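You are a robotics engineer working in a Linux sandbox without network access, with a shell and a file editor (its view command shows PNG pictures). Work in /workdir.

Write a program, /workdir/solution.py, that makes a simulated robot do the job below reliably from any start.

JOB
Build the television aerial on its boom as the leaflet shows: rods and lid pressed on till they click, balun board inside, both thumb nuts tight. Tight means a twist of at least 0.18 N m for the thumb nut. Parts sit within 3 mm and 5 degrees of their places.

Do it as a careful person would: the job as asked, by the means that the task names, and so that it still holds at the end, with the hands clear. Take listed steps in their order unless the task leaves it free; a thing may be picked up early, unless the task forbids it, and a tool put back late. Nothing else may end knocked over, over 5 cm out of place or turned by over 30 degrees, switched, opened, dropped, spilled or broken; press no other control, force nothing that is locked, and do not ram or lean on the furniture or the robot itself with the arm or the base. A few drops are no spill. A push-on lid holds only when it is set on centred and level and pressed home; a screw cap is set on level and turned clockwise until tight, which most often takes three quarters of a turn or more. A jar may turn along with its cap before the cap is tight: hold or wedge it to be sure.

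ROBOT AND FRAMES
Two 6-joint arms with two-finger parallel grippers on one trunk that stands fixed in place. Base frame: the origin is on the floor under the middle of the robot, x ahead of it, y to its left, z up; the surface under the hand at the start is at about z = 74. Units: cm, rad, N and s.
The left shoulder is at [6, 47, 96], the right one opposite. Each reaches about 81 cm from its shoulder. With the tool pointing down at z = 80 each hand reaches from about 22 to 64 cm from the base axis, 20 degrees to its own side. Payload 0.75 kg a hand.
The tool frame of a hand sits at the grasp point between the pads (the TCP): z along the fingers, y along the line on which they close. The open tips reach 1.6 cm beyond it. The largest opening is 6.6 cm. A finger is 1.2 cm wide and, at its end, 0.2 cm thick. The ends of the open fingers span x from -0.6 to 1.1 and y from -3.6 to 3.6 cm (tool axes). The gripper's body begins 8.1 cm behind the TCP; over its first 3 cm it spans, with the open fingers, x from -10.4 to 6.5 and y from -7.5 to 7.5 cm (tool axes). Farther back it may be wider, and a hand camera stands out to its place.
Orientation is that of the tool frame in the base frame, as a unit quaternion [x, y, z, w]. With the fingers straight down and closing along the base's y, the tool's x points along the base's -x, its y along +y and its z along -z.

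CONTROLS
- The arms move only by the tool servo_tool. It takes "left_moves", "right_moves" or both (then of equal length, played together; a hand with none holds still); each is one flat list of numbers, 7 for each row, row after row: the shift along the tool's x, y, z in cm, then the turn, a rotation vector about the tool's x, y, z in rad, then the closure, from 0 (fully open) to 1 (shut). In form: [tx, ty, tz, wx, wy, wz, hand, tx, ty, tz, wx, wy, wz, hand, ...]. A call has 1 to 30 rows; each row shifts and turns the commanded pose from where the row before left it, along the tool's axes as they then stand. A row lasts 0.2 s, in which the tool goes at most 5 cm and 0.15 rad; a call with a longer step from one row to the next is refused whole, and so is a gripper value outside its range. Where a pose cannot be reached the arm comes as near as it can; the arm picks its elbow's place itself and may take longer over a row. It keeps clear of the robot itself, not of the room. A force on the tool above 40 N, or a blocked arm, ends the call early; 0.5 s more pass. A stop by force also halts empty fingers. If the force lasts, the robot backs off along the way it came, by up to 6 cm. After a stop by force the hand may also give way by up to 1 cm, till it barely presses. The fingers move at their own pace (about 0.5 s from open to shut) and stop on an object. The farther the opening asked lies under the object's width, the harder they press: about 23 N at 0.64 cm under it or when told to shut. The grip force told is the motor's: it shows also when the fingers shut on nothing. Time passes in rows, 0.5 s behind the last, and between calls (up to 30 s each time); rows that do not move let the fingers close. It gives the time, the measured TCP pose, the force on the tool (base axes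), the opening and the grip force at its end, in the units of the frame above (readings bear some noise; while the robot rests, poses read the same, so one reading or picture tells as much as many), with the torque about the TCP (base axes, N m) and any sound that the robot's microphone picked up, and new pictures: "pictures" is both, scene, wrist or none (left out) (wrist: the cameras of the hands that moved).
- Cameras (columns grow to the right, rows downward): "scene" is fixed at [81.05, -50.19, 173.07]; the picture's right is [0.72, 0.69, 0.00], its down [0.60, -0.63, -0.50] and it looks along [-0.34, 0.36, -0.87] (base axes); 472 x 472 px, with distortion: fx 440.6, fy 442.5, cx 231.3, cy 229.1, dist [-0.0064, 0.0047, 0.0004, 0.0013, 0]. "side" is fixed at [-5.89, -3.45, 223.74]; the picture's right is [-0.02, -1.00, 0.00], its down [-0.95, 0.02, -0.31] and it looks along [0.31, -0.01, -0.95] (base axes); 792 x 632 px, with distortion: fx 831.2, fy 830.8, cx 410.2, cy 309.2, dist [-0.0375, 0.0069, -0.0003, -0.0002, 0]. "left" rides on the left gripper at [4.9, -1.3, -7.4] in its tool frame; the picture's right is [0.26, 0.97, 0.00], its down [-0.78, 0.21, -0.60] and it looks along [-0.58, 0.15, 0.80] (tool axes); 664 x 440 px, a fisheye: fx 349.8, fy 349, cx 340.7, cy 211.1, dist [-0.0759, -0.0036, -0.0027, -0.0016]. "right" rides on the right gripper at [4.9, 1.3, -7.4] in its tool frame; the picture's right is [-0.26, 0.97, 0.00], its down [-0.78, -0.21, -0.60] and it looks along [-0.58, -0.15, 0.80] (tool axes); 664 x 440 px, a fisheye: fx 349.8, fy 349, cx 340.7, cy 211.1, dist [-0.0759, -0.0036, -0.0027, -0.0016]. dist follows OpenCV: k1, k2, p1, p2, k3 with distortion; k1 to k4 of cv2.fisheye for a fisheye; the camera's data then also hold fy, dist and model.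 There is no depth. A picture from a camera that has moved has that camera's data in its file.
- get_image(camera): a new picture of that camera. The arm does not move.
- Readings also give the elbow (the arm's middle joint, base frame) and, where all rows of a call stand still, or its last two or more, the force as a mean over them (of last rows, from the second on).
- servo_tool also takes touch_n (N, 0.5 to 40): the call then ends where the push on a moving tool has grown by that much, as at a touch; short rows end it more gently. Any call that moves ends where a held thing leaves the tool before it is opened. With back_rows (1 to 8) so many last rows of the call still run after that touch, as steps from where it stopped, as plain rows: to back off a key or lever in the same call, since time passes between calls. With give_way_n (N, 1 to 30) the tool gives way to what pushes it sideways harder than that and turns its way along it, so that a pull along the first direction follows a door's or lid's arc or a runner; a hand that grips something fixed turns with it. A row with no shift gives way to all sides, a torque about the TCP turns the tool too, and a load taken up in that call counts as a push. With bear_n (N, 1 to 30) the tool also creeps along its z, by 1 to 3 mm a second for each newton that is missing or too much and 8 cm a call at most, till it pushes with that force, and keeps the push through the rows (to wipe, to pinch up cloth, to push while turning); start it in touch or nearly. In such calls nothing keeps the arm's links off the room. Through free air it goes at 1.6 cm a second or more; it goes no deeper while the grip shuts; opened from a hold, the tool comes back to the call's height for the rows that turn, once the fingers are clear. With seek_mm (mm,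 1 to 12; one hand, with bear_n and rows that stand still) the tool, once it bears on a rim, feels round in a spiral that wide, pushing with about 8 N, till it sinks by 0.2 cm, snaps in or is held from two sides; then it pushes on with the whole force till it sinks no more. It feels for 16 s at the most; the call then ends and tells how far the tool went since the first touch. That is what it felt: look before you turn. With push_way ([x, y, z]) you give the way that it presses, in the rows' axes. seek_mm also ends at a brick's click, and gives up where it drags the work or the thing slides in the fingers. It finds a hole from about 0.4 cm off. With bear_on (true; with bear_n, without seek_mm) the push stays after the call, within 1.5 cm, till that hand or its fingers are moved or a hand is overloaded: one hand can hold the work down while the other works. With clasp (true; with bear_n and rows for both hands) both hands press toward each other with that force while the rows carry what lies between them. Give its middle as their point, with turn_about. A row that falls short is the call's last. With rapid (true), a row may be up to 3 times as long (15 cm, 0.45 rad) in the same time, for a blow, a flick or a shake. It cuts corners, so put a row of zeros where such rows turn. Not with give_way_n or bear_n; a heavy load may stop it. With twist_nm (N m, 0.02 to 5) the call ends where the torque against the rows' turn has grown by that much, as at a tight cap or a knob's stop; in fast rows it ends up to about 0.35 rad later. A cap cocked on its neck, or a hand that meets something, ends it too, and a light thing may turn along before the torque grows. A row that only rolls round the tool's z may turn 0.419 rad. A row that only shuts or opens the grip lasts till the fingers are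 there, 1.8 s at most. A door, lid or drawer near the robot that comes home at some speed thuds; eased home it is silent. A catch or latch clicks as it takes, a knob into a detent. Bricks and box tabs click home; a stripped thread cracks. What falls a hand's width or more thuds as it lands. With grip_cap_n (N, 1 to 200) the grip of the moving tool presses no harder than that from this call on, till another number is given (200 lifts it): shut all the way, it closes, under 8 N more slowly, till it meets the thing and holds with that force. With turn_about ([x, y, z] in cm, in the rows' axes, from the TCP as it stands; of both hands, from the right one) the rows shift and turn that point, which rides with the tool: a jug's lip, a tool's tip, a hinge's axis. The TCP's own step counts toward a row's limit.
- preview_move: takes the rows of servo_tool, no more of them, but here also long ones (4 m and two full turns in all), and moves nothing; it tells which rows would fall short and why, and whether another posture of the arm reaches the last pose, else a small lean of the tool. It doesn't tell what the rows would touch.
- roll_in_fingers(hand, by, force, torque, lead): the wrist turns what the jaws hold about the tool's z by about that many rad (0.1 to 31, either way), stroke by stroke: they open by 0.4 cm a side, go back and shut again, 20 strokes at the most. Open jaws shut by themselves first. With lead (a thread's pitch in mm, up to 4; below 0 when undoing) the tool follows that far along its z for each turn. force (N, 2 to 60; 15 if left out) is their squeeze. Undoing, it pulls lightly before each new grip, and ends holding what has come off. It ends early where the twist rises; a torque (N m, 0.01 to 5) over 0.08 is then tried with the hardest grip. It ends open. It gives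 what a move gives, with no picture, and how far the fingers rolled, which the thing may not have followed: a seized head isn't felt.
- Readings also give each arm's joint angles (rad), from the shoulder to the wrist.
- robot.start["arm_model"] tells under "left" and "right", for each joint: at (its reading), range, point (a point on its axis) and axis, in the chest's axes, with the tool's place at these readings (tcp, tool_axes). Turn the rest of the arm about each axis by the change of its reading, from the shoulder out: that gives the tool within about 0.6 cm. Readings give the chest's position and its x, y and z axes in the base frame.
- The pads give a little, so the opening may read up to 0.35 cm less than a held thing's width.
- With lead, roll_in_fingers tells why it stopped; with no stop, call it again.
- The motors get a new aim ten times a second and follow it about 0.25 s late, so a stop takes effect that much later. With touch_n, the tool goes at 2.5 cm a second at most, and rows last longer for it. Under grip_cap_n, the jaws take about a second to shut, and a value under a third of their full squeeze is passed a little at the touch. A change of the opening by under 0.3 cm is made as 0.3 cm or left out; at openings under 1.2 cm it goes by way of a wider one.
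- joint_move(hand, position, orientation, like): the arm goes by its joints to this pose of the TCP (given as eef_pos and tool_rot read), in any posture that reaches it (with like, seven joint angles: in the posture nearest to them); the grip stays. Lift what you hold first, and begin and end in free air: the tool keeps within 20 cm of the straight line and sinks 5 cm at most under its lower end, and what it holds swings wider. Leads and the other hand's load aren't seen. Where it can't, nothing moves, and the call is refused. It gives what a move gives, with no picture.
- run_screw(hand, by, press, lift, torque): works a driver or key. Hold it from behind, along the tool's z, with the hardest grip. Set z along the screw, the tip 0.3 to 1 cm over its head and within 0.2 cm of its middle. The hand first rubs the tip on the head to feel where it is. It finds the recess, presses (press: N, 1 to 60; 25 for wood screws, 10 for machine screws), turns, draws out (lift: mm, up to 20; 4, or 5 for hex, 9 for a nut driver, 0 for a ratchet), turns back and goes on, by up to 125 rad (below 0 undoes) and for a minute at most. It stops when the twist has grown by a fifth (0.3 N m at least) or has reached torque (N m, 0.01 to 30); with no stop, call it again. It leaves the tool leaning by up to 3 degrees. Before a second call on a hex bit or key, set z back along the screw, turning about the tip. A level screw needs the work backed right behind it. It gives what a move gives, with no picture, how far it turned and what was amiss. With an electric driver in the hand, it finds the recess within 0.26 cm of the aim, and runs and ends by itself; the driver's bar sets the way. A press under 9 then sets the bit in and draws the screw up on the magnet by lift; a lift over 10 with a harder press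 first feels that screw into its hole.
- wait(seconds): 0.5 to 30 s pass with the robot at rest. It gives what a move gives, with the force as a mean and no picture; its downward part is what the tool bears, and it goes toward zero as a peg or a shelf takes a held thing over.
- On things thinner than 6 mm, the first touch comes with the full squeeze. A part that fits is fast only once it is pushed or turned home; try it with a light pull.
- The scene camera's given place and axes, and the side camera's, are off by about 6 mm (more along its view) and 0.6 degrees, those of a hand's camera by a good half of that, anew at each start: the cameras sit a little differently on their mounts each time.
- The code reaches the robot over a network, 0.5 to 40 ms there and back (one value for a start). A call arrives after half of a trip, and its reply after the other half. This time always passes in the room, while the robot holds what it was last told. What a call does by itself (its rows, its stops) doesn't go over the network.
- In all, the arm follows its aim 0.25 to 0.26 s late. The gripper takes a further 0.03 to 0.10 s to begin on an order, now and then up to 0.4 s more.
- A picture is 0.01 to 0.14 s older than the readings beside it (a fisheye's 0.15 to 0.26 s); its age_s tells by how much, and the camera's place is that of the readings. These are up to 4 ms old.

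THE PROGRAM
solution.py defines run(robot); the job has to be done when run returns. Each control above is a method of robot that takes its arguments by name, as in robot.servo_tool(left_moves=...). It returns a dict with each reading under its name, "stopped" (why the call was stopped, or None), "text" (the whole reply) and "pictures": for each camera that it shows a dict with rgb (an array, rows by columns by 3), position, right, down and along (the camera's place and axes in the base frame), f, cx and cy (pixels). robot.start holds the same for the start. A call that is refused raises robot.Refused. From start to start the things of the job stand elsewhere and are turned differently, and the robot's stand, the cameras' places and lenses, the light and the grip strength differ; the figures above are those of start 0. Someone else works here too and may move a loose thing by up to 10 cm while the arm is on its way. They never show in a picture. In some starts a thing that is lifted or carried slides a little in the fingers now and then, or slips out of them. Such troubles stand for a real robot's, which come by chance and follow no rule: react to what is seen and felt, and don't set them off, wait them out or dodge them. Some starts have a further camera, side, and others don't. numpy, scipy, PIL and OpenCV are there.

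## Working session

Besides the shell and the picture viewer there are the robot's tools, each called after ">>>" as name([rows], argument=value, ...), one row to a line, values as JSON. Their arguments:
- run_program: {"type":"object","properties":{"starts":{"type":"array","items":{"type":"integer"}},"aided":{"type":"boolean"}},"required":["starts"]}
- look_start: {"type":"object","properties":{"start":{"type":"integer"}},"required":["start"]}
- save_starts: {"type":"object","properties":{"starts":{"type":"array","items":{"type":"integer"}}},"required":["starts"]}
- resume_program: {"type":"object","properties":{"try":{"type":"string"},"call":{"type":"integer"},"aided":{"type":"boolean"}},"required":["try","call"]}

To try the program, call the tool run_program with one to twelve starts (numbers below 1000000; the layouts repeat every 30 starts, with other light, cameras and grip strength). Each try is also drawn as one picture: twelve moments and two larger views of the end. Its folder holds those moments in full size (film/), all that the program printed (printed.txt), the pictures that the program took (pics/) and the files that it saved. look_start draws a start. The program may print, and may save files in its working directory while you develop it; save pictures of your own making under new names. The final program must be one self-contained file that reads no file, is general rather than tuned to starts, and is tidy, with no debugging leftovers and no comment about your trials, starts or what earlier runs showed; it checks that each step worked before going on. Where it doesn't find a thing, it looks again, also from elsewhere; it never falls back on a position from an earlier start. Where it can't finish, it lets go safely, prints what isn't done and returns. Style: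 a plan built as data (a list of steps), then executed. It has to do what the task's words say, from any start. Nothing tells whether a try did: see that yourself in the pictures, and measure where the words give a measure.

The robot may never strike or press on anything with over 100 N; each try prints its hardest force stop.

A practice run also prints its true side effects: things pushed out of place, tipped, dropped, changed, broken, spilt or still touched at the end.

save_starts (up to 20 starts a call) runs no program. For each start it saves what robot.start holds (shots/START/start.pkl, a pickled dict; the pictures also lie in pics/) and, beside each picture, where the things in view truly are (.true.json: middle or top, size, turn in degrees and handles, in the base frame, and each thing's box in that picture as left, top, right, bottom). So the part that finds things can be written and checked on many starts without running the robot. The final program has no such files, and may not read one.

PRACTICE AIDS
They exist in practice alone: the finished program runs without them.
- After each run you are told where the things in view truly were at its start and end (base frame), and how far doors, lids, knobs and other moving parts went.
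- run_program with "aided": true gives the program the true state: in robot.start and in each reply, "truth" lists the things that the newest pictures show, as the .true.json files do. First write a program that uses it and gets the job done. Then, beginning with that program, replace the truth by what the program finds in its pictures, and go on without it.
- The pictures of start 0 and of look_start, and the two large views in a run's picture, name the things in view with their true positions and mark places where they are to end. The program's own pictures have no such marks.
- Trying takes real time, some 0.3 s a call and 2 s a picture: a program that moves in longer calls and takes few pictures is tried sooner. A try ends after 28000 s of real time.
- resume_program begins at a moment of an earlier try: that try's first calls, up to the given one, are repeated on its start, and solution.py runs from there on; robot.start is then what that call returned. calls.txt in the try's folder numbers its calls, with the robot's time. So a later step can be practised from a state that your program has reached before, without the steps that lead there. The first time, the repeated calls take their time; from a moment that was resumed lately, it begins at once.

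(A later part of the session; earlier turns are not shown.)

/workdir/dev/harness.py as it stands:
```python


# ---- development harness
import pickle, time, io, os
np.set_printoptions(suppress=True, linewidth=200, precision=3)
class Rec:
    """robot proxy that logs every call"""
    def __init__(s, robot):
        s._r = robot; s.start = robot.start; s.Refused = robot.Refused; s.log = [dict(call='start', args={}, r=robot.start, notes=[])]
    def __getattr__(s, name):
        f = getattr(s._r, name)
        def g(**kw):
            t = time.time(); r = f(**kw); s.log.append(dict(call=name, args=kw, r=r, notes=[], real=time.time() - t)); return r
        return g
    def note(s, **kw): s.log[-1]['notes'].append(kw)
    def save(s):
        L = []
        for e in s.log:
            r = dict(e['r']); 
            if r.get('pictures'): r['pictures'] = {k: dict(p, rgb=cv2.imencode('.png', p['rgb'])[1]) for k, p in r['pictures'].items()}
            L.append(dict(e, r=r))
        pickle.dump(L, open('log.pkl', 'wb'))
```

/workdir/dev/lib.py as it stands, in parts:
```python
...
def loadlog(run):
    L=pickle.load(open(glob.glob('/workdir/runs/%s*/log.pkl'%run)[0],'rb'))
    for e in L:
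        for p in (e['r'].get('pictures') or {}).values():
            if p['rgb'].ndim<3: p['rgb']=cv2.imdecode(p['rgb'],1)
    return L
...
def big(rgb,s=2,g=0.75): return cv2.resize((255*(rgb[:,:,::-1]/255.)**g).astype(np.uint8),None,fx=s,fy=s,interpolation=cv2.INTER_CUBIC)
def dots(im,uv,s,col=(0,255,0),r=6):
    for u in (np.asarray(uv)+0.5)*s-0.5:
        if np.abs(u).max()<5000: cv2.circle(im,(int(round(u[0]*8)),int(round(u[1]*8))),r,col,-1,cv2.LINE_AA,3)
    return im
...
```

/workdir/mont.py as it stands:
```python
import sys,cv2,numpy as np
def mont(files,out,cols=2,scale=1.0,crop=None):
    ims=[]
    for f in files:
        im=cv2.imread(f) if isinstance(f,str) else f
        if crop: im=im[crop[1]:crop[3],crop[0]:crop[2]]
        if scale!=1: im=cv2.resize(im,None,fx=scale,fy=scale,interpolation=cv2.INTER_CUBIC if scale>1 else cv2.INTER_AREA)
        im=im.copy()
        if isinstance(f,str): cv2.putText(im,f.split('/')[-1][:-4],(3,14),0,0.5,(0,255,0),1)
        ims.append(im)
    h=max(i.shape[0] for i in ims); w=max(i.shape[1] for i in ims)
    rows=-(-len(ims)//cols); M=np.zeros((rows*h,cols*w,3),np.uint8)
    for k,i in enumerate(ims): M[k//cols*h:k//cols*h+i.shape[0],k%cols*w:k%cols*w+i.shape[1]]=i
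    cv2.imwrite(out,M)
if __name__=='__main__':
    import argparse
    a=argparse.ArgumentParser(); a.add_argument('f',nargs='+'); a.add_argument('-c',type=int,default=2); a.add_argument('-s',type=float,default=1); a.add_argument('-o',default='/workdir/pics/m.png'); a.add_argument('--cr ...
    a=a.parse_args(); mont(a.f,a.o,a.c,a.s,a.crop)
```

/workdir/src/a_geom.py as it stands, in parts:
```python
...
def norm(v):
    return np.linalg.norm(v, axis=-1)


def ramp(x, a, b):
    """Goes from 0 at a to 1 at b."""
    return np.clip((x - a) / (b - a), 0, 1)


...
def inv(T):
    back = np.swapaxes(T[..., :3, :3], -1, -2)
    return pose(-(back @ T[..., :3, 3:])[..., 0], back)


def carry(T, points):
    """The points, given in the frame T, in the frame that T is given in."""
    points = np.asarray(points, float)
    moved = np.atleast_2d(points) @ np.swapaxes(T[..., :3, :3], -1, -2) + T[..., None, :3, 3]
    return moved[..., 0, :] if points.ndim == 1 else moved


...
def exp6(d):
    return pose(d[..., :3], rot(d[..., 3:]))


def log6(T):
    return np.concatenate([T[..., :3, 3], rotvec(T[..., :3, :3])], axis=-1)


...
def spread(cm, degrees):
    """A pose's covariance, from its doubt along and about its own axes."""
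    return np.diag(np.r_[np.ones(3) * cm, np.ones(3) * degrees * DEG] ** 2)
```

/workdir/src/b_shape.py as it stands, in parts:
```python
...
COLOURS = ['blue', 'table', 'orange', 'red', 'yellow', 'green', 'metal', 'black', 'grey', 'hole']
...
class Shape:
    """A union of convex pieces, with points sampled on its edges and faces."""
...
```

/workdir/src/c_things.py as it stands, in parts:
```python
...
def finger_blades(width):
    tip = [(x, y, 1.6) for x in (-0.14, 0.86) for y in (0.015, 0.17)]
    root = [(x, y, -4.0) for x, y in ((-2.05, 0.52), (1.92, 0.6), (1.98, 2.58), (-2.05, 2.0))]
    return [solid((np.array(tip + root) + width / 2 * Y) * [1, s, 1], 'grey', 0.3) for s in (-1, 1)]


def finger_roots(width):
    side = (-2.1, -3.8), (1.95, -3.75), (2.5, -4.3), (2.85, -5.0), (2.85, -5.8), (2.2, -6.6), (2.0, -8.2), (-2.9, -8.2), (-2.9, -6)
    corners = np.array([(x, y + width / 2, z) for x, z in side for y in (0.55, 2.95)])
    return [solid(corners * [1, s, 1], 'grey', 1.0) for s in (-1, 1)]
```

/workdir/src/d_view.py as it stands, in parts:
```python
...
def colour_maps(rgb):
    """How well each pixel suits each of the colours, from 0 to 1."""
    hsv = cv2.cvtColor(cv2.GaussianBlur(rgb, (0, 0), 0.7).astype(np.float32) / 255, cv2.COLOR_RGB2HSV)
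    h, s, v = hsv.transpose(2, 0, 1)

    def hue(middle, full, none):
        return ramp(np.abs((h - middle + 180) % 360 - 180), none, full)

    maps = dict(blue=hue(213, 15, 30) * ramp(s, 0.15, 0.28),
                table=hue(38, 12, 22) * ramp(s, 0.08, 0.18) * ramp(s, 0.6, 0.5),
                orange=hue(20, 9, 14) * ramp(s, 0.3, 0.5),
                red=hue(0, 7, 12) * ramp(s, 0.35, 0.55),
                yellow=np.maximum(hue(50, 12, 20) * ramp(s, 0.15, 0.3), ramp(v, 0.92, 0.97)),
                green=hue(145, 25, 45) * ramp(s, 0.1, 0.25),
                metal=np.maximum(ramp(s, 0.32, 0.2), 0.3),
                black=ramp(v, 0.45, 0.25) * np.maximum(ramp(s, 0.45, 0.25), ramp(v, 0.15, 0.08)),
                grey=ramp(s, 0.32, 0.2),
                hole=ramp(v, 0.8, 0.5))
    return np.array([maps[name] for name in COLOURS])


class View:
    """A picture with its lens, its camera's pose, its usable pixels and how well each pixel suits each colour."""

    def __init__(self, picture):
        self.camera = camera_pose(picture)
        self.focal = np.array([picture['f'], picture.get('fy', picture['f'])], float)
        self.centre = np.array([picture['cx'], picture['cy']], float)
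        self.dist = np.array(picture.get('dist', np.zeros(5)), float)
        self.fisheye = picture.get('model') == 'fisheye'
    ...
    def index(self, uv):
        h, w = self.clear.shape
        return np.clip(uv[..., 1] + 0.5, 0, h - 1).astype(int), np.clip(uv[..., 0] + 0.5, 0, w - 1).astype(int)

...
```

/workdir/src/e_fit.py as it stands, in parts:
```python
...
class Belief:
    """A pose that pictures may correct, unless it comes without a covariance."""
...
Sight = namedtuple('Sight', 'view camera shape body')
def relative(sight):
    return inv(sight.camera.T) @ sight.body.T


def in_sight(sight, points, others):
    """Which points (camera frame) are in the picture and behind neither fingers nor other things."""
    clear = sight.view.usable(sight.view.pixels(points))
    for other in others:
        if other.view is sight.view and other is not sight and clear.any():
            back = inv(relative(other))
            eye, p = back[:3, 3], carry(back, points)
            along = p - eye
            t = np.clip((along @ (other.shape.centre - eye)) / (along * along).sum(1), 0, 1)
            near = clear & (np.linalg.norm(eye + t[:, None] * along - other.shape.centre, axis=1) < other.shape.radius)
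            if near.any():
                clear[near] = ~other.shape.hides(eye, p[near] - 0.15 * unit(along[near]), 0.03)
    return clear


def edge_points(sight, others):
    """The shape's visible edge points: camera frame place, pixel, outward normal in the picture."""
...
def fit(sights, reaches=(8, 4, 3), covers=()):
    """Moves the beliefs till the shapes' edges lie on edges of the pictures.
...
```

View /workdir/pics/m.png

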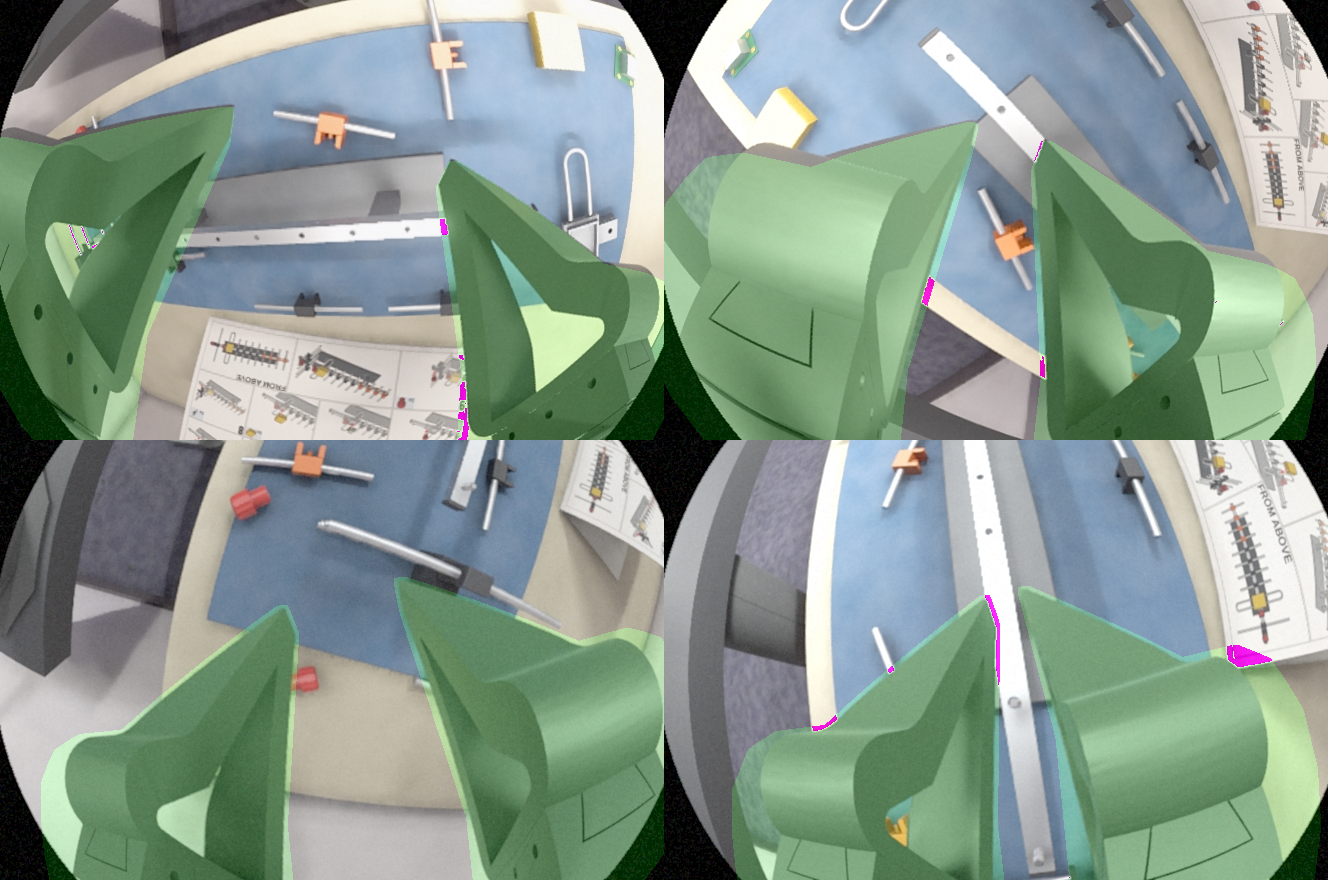

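```bash
cd /workdir && python3 - <<'E'
s=open('/workdir/src/d_view.py').read()
a=s.index("    maps = dict("); b=s.index("class View")
s=s[:a]+'''    blue = hue(213, 15, 30) * ramp(s, 0.13, 0.26)
    table = hue(40, 12, 22) * ramp(s, 0.06, 0.14) * ramp(s, 0.55, 0.45)
    plain = ramp(s, 0.32, 0.2) * (1 - np.maximum(blue, table))
    white = ramp(v, 0.92, 0.97) * ramp(s, 0.3, 0.2)
    maps = dict(blue=blue, unblue=1 - blue,
                orange=hue(20, 9, 14) * ramp(s + 0.2 * ramp(v, 0.9, 1), 0.35, 0.5),
                red=hue(0, 7, 12) * ramp(s, 0.35, 0.55),
                yellow=np.maximum(hue(52, 10, 18) * ramp(s + 0.3 * ramp(v, 0.9, 1), 0.4, 0.52), white),
                green=hue(145, 25, 45) * ramp(s, 0.1, 0.25),
                metal=np.maximum(plain * ramp(v, 0.1, 0.25), white),
                black=ramp(v, 0.5, 0.3) * np.maximum(ramp(s, 0.4, 0.25), ramp(v, 0.12, 0.06)),
                grey=np.maximum(plain, white),
                hole=ramp(v, 0.8, 0.5))
    return np.array([maps[name] for name in COLOURS])


'''+s[b:]
open('/workdir/src/d_view.py','w').write(s)
s=open('/workdir/src/b_shape.py').read().replace("'table'","'unblue'"); open('/workdir/src/b_shape.py','w').write(s)
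s=open('/workdir/src/c_things.py').read().replace("'table'","'unblue'"); open('/workdir/src/c_things.py','w').write(s)
s=open('/workdir/src/e_fit.py').read()
s=s.replace('''def in_sight(''','''def colour_score(sight, most=250):
    """How many pixels that the shape would fill have its colours, less those that have not."""
    shape, view, T = sight.shape, sight.view, relative(sight)
    every = -(-len(shape.face) // most)
    p = carry(T, shape.face[::every])
    facing = np.maximum(-(p * (shape.normal[::every] @ np.swapaxes(T[..., :3, :3], -1, -2))).sum(-1), 0)
    pixels = every * shape.area[::every] * facing / norm(p) ** 3 * view.focal[0] ** 2
    rows, columns = view.index(view.pixels(p))
    gain = 2 * view.suits[shape.face_colour[::every], rows, columns].astype(np.float32) - 1
    return (pixels * gain * view.clear[rows, columns]).sum(-1)


def search(sights, belief, scales=(1, 0.6, 0.35, 0.2), count=250, most=250, worth=30):
    """Moves the belief, within its doubt, to where the shapes' colours suit the pictures best."""
    root, random = np.linalg.cholesky(belief.covariance), np.random.default_rng(0)
    best = np.linalg.solve(root, log6(inv(belief.prior) @ belief.T))
    for scale in scales:
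        trials = np.vstack([best, best + scale * random.normal(size=(count, 6))])
        belief.T = belief.prior @ exp6(trials @ root.T)
        score = sum(colour_score(sight, most) for sight in sights) - 0.5 * worth * (trials ** 2).sum(1)
        best = trials[score.argmax()]
    belief.T = belief.prior @ exp6(root @ best)
    return score.max()


def in_sight(''')
open('/workdir/src/e_fit.py','w').write(s)
E
cat >> dev/lib.py <<'E'
def logviews(L):
    out=[]
    for p,e in zip(L,L[1:]):
        for n in e['notes']:
            if 'view' in n:
                s=n['view']; v=View(e['r']['pictures'][s]); v.side=s; v.width=p['r'][s+'_width']; v.reply=p['r']; v.wild=n.get('wild'); out.append(v)
    return out
def overlay(v,things,s=1.0,g=0.7,col=(0,255,0),im=None,camera=None):
    if im is None: im=big(v.rgb,s,g)
    cam=Belief(v.camera if camera is None else camera); S=[Sight(v,cam,sh,Belief(T)) for sh,T in things]
    for x in S: dots(im,edge_points(x,S)[3],s,col)
    return im
E
cat > /tmp/a.py <<'E'
exec(open('/workdir/dev/lib.py').read())
P,D,NOM=pickle.load(open('/workdir/dev/fing.pkl','rb'))
def find_seat(views,mount):
    cam=Belief(mount,spread([.2,.2,.4],0.25)); tool=Belief(np.eye(4))
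    S=[Sight(v,cam,Shape(finger_blades(v.width)),tool) for v in views]; C=[Sight(v,cam,Shape(finger_roots(v.width)),tool) for v in views]
    search(S,cam,(1,.7,.5,.3,.2),most=600,worth=200); a=cam.T
    return cam,a,fit(S,(6,4,3),C)
for k in(0,3,6,7):
    V=logviews(loadlog('008_start%d'%k))
    for s in NOM:
        W=[v for v in V if v.side==s]
        for sub in([w for w in W if w.width>6.5][:4],[W[1]],[W[2]],W):
            t=time.time(); cam,a,(sup,n)=find_seat(sub,NOM[s]); print(k,s,len(sub),log6(inv(NOM[s])@a)[:3],log6(inv(NOM[s])@cam.T)*[1,1,1,57,57,57],sup.mean().round(2),round(time.time()-t,1))
        print('      ',D[k,s]*[1,1,1,57,57,57])
E
export OMP_NUM_THREADS=1; time python3 /tmp/a.py
```

```text
0 left 4 [-0.197 -0.614  1.493] [ 0.132 -0.533  1.077  0.237 -0.544  1.083] 0.5 0.3
0 left 1 [ 0.193 -0.189  2.516] [ 0.167 -0.207  2.304  0.091  0.06   0.031] 0.11 0.1
0 left 1 [-0.023 -0.685  1.846] [ 0.262 -0.578  1.865  0.105  0.046  0.045] 0.39 0.1
0 left 13 [-0.183 -0.819  1.931] [-0.164 -0.875  1.998  0.183 -0.522 -0.035] 0.29 1.0
       [-0.178 -0.326  0.281  0.306 -0.071  0.145]
0 right 4 [ 0.223  0.041 -0.201] [ 0.226 -0.097 -0.222 -0.072  0.373 -0.021] 0.69 0.3
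0 right 1 [ 0.186 -0.071  0.422] [ 0.15  -0.258  0.402 -0.076  0.225 -0.433] 0.57 0.1
0 right 1 [ 0.062 -0.237 -0.206] [-0.112 -0.181 -0.108  0.002 -0.027 -0.02 ] 0.12 0.1
0 right 13 [ 0.286 -0.017 -0.568] [ 0.219 -0.092 -0.22  -0.026  0.424 -0.009] 0.71 1.0
       [ 0.227 -0.088 -0.235 -0.037  0.378 -0.013]
3 left 4 [-0.301 -0.392  1.157] [-0.041 -0.463  1.036  0.132 -0.504  0.233] 0.38 0.3
3 left 1 [-0.147 -0.182  1.319] [-0.154 -0.285  1.275  0.069 -0.029 -0.029] 0.3 0.1
3 left 1 [ 0.03  -0.52   0.863] [-0.059 -0.496  0.936  0.072  0.077 -0.037] 0.37 0.1
3 left 13 [-0.169 -0.565  1.998] [-0.122 -0.467  1.832  0.662 -0.403  0.215] 0.11 1.0
       [-0.039  0.02  -0.716  0.006  0.114 -0.147]
3 right 4 [-0.391 -0.228  0.509] [-0.442 -0.114  0.195  0.253  0.059  0.137] 0.65 0.3
3 right 1 [-0.158 -0.02   1.556] [-0.232  0.065  1.478  0.062  0.027  0.092] 0.19 0.1
3 right 1 [-0.055 -0.689  1.447] [-0.105 -0.428  1.213  0.16   0.067  0.2  ] 0.4 0.1
3 right 13 [-0.228 -0.309  1.042] [-0.335 -0.253  1.068  0.449  1.267 -0.744] 0.27 1.1
       [-0.446 -0.101  0.179  0.328  0.092  0.15 ]
6 left 4 [ 0.141  0.155 -1.3  ] [-0.017  0.218 -1.015  0.06   0.3   -0.41 ] 0.22 0.3
6 left 1 [-0.168 -0.043  1.325] [-0.111 -0.054  1.075  0.033 -0.06  -0.035] 0.24 0.1
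6 left 1 [ 0.224 -0.32  -1.401] [ 0.028 -0.407 -0.982  0.076  0.028  0.022] 0.08 0.1
6 left 13 [ 0.157 -0.075 -2.397] [ 0.109 -0.102 -1.85   0.13  -0.099 -0.168] 0.06 1.0
       [ 0.141 -0.083 -0.02   0.013 -0.025 -0.08 ]
6 right 4 [ 0.233 -0.633  1.478] [ 0.458 -0.789  1.523  0.042 -0.042  0.503] 0.37 0.3
6 right 1 [ 0.038 -0.577  1.941] [ 0.129 -0.635  1.835  0.182  0.062  0.045] 0.39 0.1
6 right 1 [ 0.192 -0.71   1.059] [ 0.296 -0.613  0.996  0.126  0.097  0.086] 0.41 0.1
6 right 13 [ 0.051 -0.778  1.765] [ 0.02  -0.788  1.661  0.267  0.47  -0.331] 0.3 1.1
       [ 0.033 -0.312 -0.095  0.244 -0.188  0.142]
7 left 4 [-0.149 -0.132  1.464] [-0.423 -0.188  1.399  0.075  0.743 -1.117] 0.48 0.4
7 left 1 [-0.118 -0.054  2.4  ] [-0.072 -0.258  2.227  0.226 -0.059  0.08 ] 0.25 0.1
7 left 1 [-0.032 -0.241  1.943] [-0.09  -0.342  1.985  0.084  0.119 -0.342] 0.37 0.1
7 left 13 [ 0.044 -0.308  2.287] [ 0.019 -0.418  2.278  0.069  0.013 -0.107] 0.22 1.3
       [0.069 0.103 0.296 0.088 0.021 0.022]
7 right 4 [-0.052 -0.821  1.297] [ 0.263 -0.844  1.257  0.027 -0.503  1.4  ] 0.41 0.4
7 right 1 [-0.207 -0.758  2.139] [-0.033 -0.627  1.96   0.112 -0.078  0.183] 0.24 0.1
7 right 1 [ 0.007 -0.852  1.324] [ 0.13  -0.72   1.088 -0.055  0.094  0.131] 0.42 0.1
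7 right 13 [-0.047 -0.861  1.822] [-0.144 -0.917  1.754 -0.14   0.489 -0.31 ] 0.29 1.0
       [-0.207 -0.452  0.004 -0.206  0.188  0.094]
real	0m19.819s
user	0m19.315s
sys	0m0.595s
```

```bash
cd /workdir && cat > /tmp/a.py <<'E'
exec(open('/workdir/dev/lib.py').read())
P,D,NOM=pickle.load(open('/workdir/dev/fing.pkl','rb'))
def find_seat(views,mount,d,reach):
    cam=Belief(mount,spread([.2,.2,.4],0.25)); tool=Belief(np.eye(4)); cam.T=mount@exp6(d)
    S=[Sight(v,cam,Shape(finger_blades(v.width)),tool) for v in views]; C=[Sight(v,cam,Shape(finger_roots(v.width)),tool) for v in views]
    return cam,fit(S,reach,C)
rng=np.random.default_rng(0)
for k in(0,3,6,7):
    V=logviews(loadlog('008_start%d'%k))
    for s in NOM:
        W=[v for v in V if v.side==s]; sub=[w for w in W if w.width>6.5][:4]
        R=[]
        for i in range(14):
            d=rng.normal(size=6)*[.2,.2,.45,0,0,0]*(i>0); cam,(sup,n)=find_seat(sub,NOM[s],d,(30,18,10,5,3)); R.append(np.r_[sup.mean(),log6(inv(NOM[s])@cam.T)*[1,1,1,57,57,57]])
        R=np.array(R); b=R[R[:,0].argmax()]; print(k,s,b,'|',R[:,0].round(2),(norm(R[:,1:4]-b[1:4])<0.05).astype(int))
E
export OMP_NUM_THREADS=1; time python3 /tmp/a.py
```

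```text
0 left [ 0.734 -0.168 -0.336  0.295  0.254 -0.135  0.153] | [0.73 0.73 0.73 0.73 0.73 0.73 0.73 0.73 0.73 0.73 0.73 0.73 0.73 0.73] [1 1 1 1 1 1 1 1 1 1 1 1 1 1]
0 right [ 0.694  0.226 -0.097 -0.222 -0.071  0.371 -0.021] | [0.69 0.69 0.69 0.69 0.69 0.69 0.69 0.69 0.69 0.69 0.69 0.69 0.69 0.69] [1 1 1 1 1 1 1 1 1 1 1 1 1 1]
3 left [ 0.7   -0.026  0.012 -0.696 -0.001  0.033 -0.134] | [0.7  0.7  0.53 0.7  0.7  0.7  0.7  0.7  0.7  0.7  0.7  0.7  0.7  0.7 ] [1 1 0 1 1 1 1 1 1 1 1 1 1 1]
3 right [ 0.651 -0.442 -0.115  0.196  0.251  0.059  0.138] | [0.64 0.64 0.64 0.65 0.64 0.64 0.65 0.65 0.64 0.65 0.65 0.65 0.65 0.65] [1 1 1 1 1 1 1 1 1 1 1 1 1 1]
6 left [ 0.568  0.148 -0.092 -0.009 -0.016 -0.073 -0.07 ] | [0.56 0.56 0.56 0.56 0.56 0.56 0.57 0.56 0.57 0.56 0.56 0.56 0.56 0.56] [1 1 1 1 1 1 1 1 1 1 1 1 1 1]
6 right [ 0.728  0.011 -0.321 -0.079  0.217 -0.076  0.117] | [0.73 0.73 0.73 0.73 0.73 0.73 0.73 0.73 0.73 0.73 0.73 0.73 0.73 0.73] [1 1 1 1 1 1 1 1 1 1 1 1 1 1]
7 left [ 0.7    0.011  0.333  0.093  0.149  0.222 -0.13 ] | [0.7 0.7 0.7 0.7 0.7 0.7 0.7 0.7 0.7 0.7 0.7 0.7 0.7 0.7] [1 1 1 1 1 1 1 1 1 1 1 1 1 1]
7 right [ 0.746 -0.209 -0.459  0.027 -0.208  0.182  0.047] | [0.74 0.74 0.75 0.74 0.74 0.74 0.74 0.75 0.75 0.74 0.74 0.74 0.75 0.74] [1 1 1 1 1 1 1 1 1 1 1 1 1 1]
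real	0m16.832s
user	0m16.334s
sys	0m0.600s
```

```bash
cd /workdir && ls -la . src dev runs && wc -l src/*.py dev/*.py
```

```text
.:
total 128
drwxr-xr-x  8 agent agent  4096 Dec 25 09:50 .
drwxr-xr-x 22 root  root   4096 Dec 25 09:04 ..
-rw-r--r--  1 agent agent   539 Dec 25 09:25 crops.py
drwxr-xr-x  2 agent agent  4096 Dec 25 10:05 dev
-rwxr-xr-x  1 agent agent   351 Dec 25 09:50 mk.py
-rw-r--r--  1 agent agent  1067 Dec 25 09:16 mont.py
drwxr-xr-x  2 agent agent  4096 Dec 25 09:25 pics
drwxr-xr-x 14 agent agent  4096 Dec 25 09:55 runs
drwxr-xr-x 32 agent agent  4096 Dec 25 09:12 shots
-rw-r--r--  1 agent agent 32683 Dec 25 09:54 solution.py
drwxr-xr-x  2 agent agent  4096 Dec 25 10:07 src
drwxr-xr-x  3 agent agent  4096 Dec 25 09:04 start0
-rw-r--r--  1 agent agent   703 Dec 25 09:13 survey.py
-rw-r--r--  1 agent agent 39811 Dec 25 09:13 survey.txt
-rw-r--r--  1 agent agent    54 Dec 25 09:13 survey2.py

dev:
total 104
drwxr-xr-x 2 agent agent 4096 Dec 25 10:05 .
drwxr-xr-x 8 agent agent 4096 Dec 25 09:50 ..
-rw-r--r-- 1 agent agent 1835 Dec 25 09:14 base0.py
-rw-r--r-- 1 agent agent 4215 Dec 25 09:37 base1.py
-rw-r--r-- 1 agent agent 1042 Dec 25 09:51 board0.py
-rw-r--r-- 1 agent agent 9032 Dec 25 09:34 cams0.pkl
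-rw-r--r-- 1 agent agent 1063 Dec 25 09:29 col0.py
-rw-r--r-- 1 agent agent 3611 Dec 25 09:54 collect.py
-rw-r--r-- 1 agent agent 1585 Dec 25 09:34 dim.pkl
-rw-r--r-- 1 agent agent 2405 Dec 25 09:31 dims.py
-rw-r--r-- 1 agent agent 1396 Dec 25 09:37 exp1.py
-rw-r--r-- 1 agent agent 5613 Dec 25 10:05 fing.pkl
-rw-r--r-- 1 agent agent 3573 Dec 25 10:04 fing.py
-rw-r--r-- 1 agent agent  922 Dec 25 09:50 harness.py
-rw-r--r-- 1 agent agent  729 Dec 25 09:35 kin0.py
-rw-r--r-- 1 agent agent 2543 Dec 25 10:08 lib.py
-rw-r--r-- 1 agent agent 3292 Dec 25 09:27 models0.py
-rw-r--r-- 1 agent agent 1059 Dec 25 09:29 pre.py
-rw-r--r-- 1 agent agent 1266 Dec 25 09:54 stub.py
-rw-r--r-- 1 agent agent 1617 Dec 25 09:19 tour.py
-rw-r--r-- 1 agent agent 1928 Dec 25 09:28 vis0.py
-rw-r--r-- 1 agent agent 2047 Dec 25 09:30 world0.py

runs:
total 56
drwxr-xr-x 14 agent agent 4096 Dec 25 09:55 .
drwxr-xr-x  8 agent agent 4096 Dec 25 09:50 ..
drwxr-xr-x  3 agent agent 4096 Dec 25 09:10 002_start1
drwxr-xr-x  4 agent agent 4096 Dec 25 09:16 004_start0
drwxr-xr-x  4 agent agent 4096 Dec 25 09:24 005_start0
drwxr-xr-x  4 agent agent 4096 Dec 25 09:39 006_start0
drwxr-xr-x  4 agent agent 4096 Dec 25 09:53 007_start0
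drwxr-xr-x  4 agent agent 4096 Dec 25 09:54 007_start3
drwxr-xr-x  4 agent agent 4096 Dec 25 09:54 007_start6
drwxr-xr-x  4 agent agent 4096 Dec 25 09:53 007_start7
drwxr-xr-x  4 agent agent 4096 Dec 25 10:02 008_start0
drwxr-xr-x  4 agent agent 4096 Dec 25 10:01 008_start3
drwxr-xr-x  4 agent agent 4096 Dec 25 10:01 008_start6
drwxr-xr-x  4 agent agent 4096 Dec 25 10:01 008_start7

src:
total 52
drwxr-xr-x 2 agent agent 4096 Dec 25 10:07 .
drwxr-xr-x 8 agent agent 4096 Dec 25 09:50 ..
-rw-r--r-- 1 agent agent 2700 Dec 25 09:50 a_geom.py
-rw-r--r-- 1 agent agent 5366 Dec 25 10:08 b_shape.py
-rw-r--r-- 1 agent agent 3961 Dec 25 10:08 c_things.py
-rw-r--r-- 1 agent agent 6243 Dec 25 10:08 d_view.py
-rw-r--r-- 1 agent agent 6139 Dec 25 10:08 e_fit.py
-rw-r--r-- 1 agent agent 8446 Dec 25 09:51 f_arm.py
  104 src/a_geom.py
  105 src/b_shape.py
   87 src/c_things.py
  120 src/d_view.py
  120 src/e_fit.py
  162 src/f_arm.py
   33 dev/base0.py
   77 dev/base1.py
   18 dev/board0.py
   13 dev/col0.py
   58 dev/collect.py
   34 dev/dims.py
   24 dev/exp1.py
   57 dev/fing.py
   22 dev/harness.py
   11 dev/kin0.py
   44 dev/lib.py
   44 dev/models0.py
   17 dev/pre.py
   20 dev/stub.py
   27 dev/tour.py
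   30 dev/vis0.py
   34 dev/world0.py
 1261 total
```

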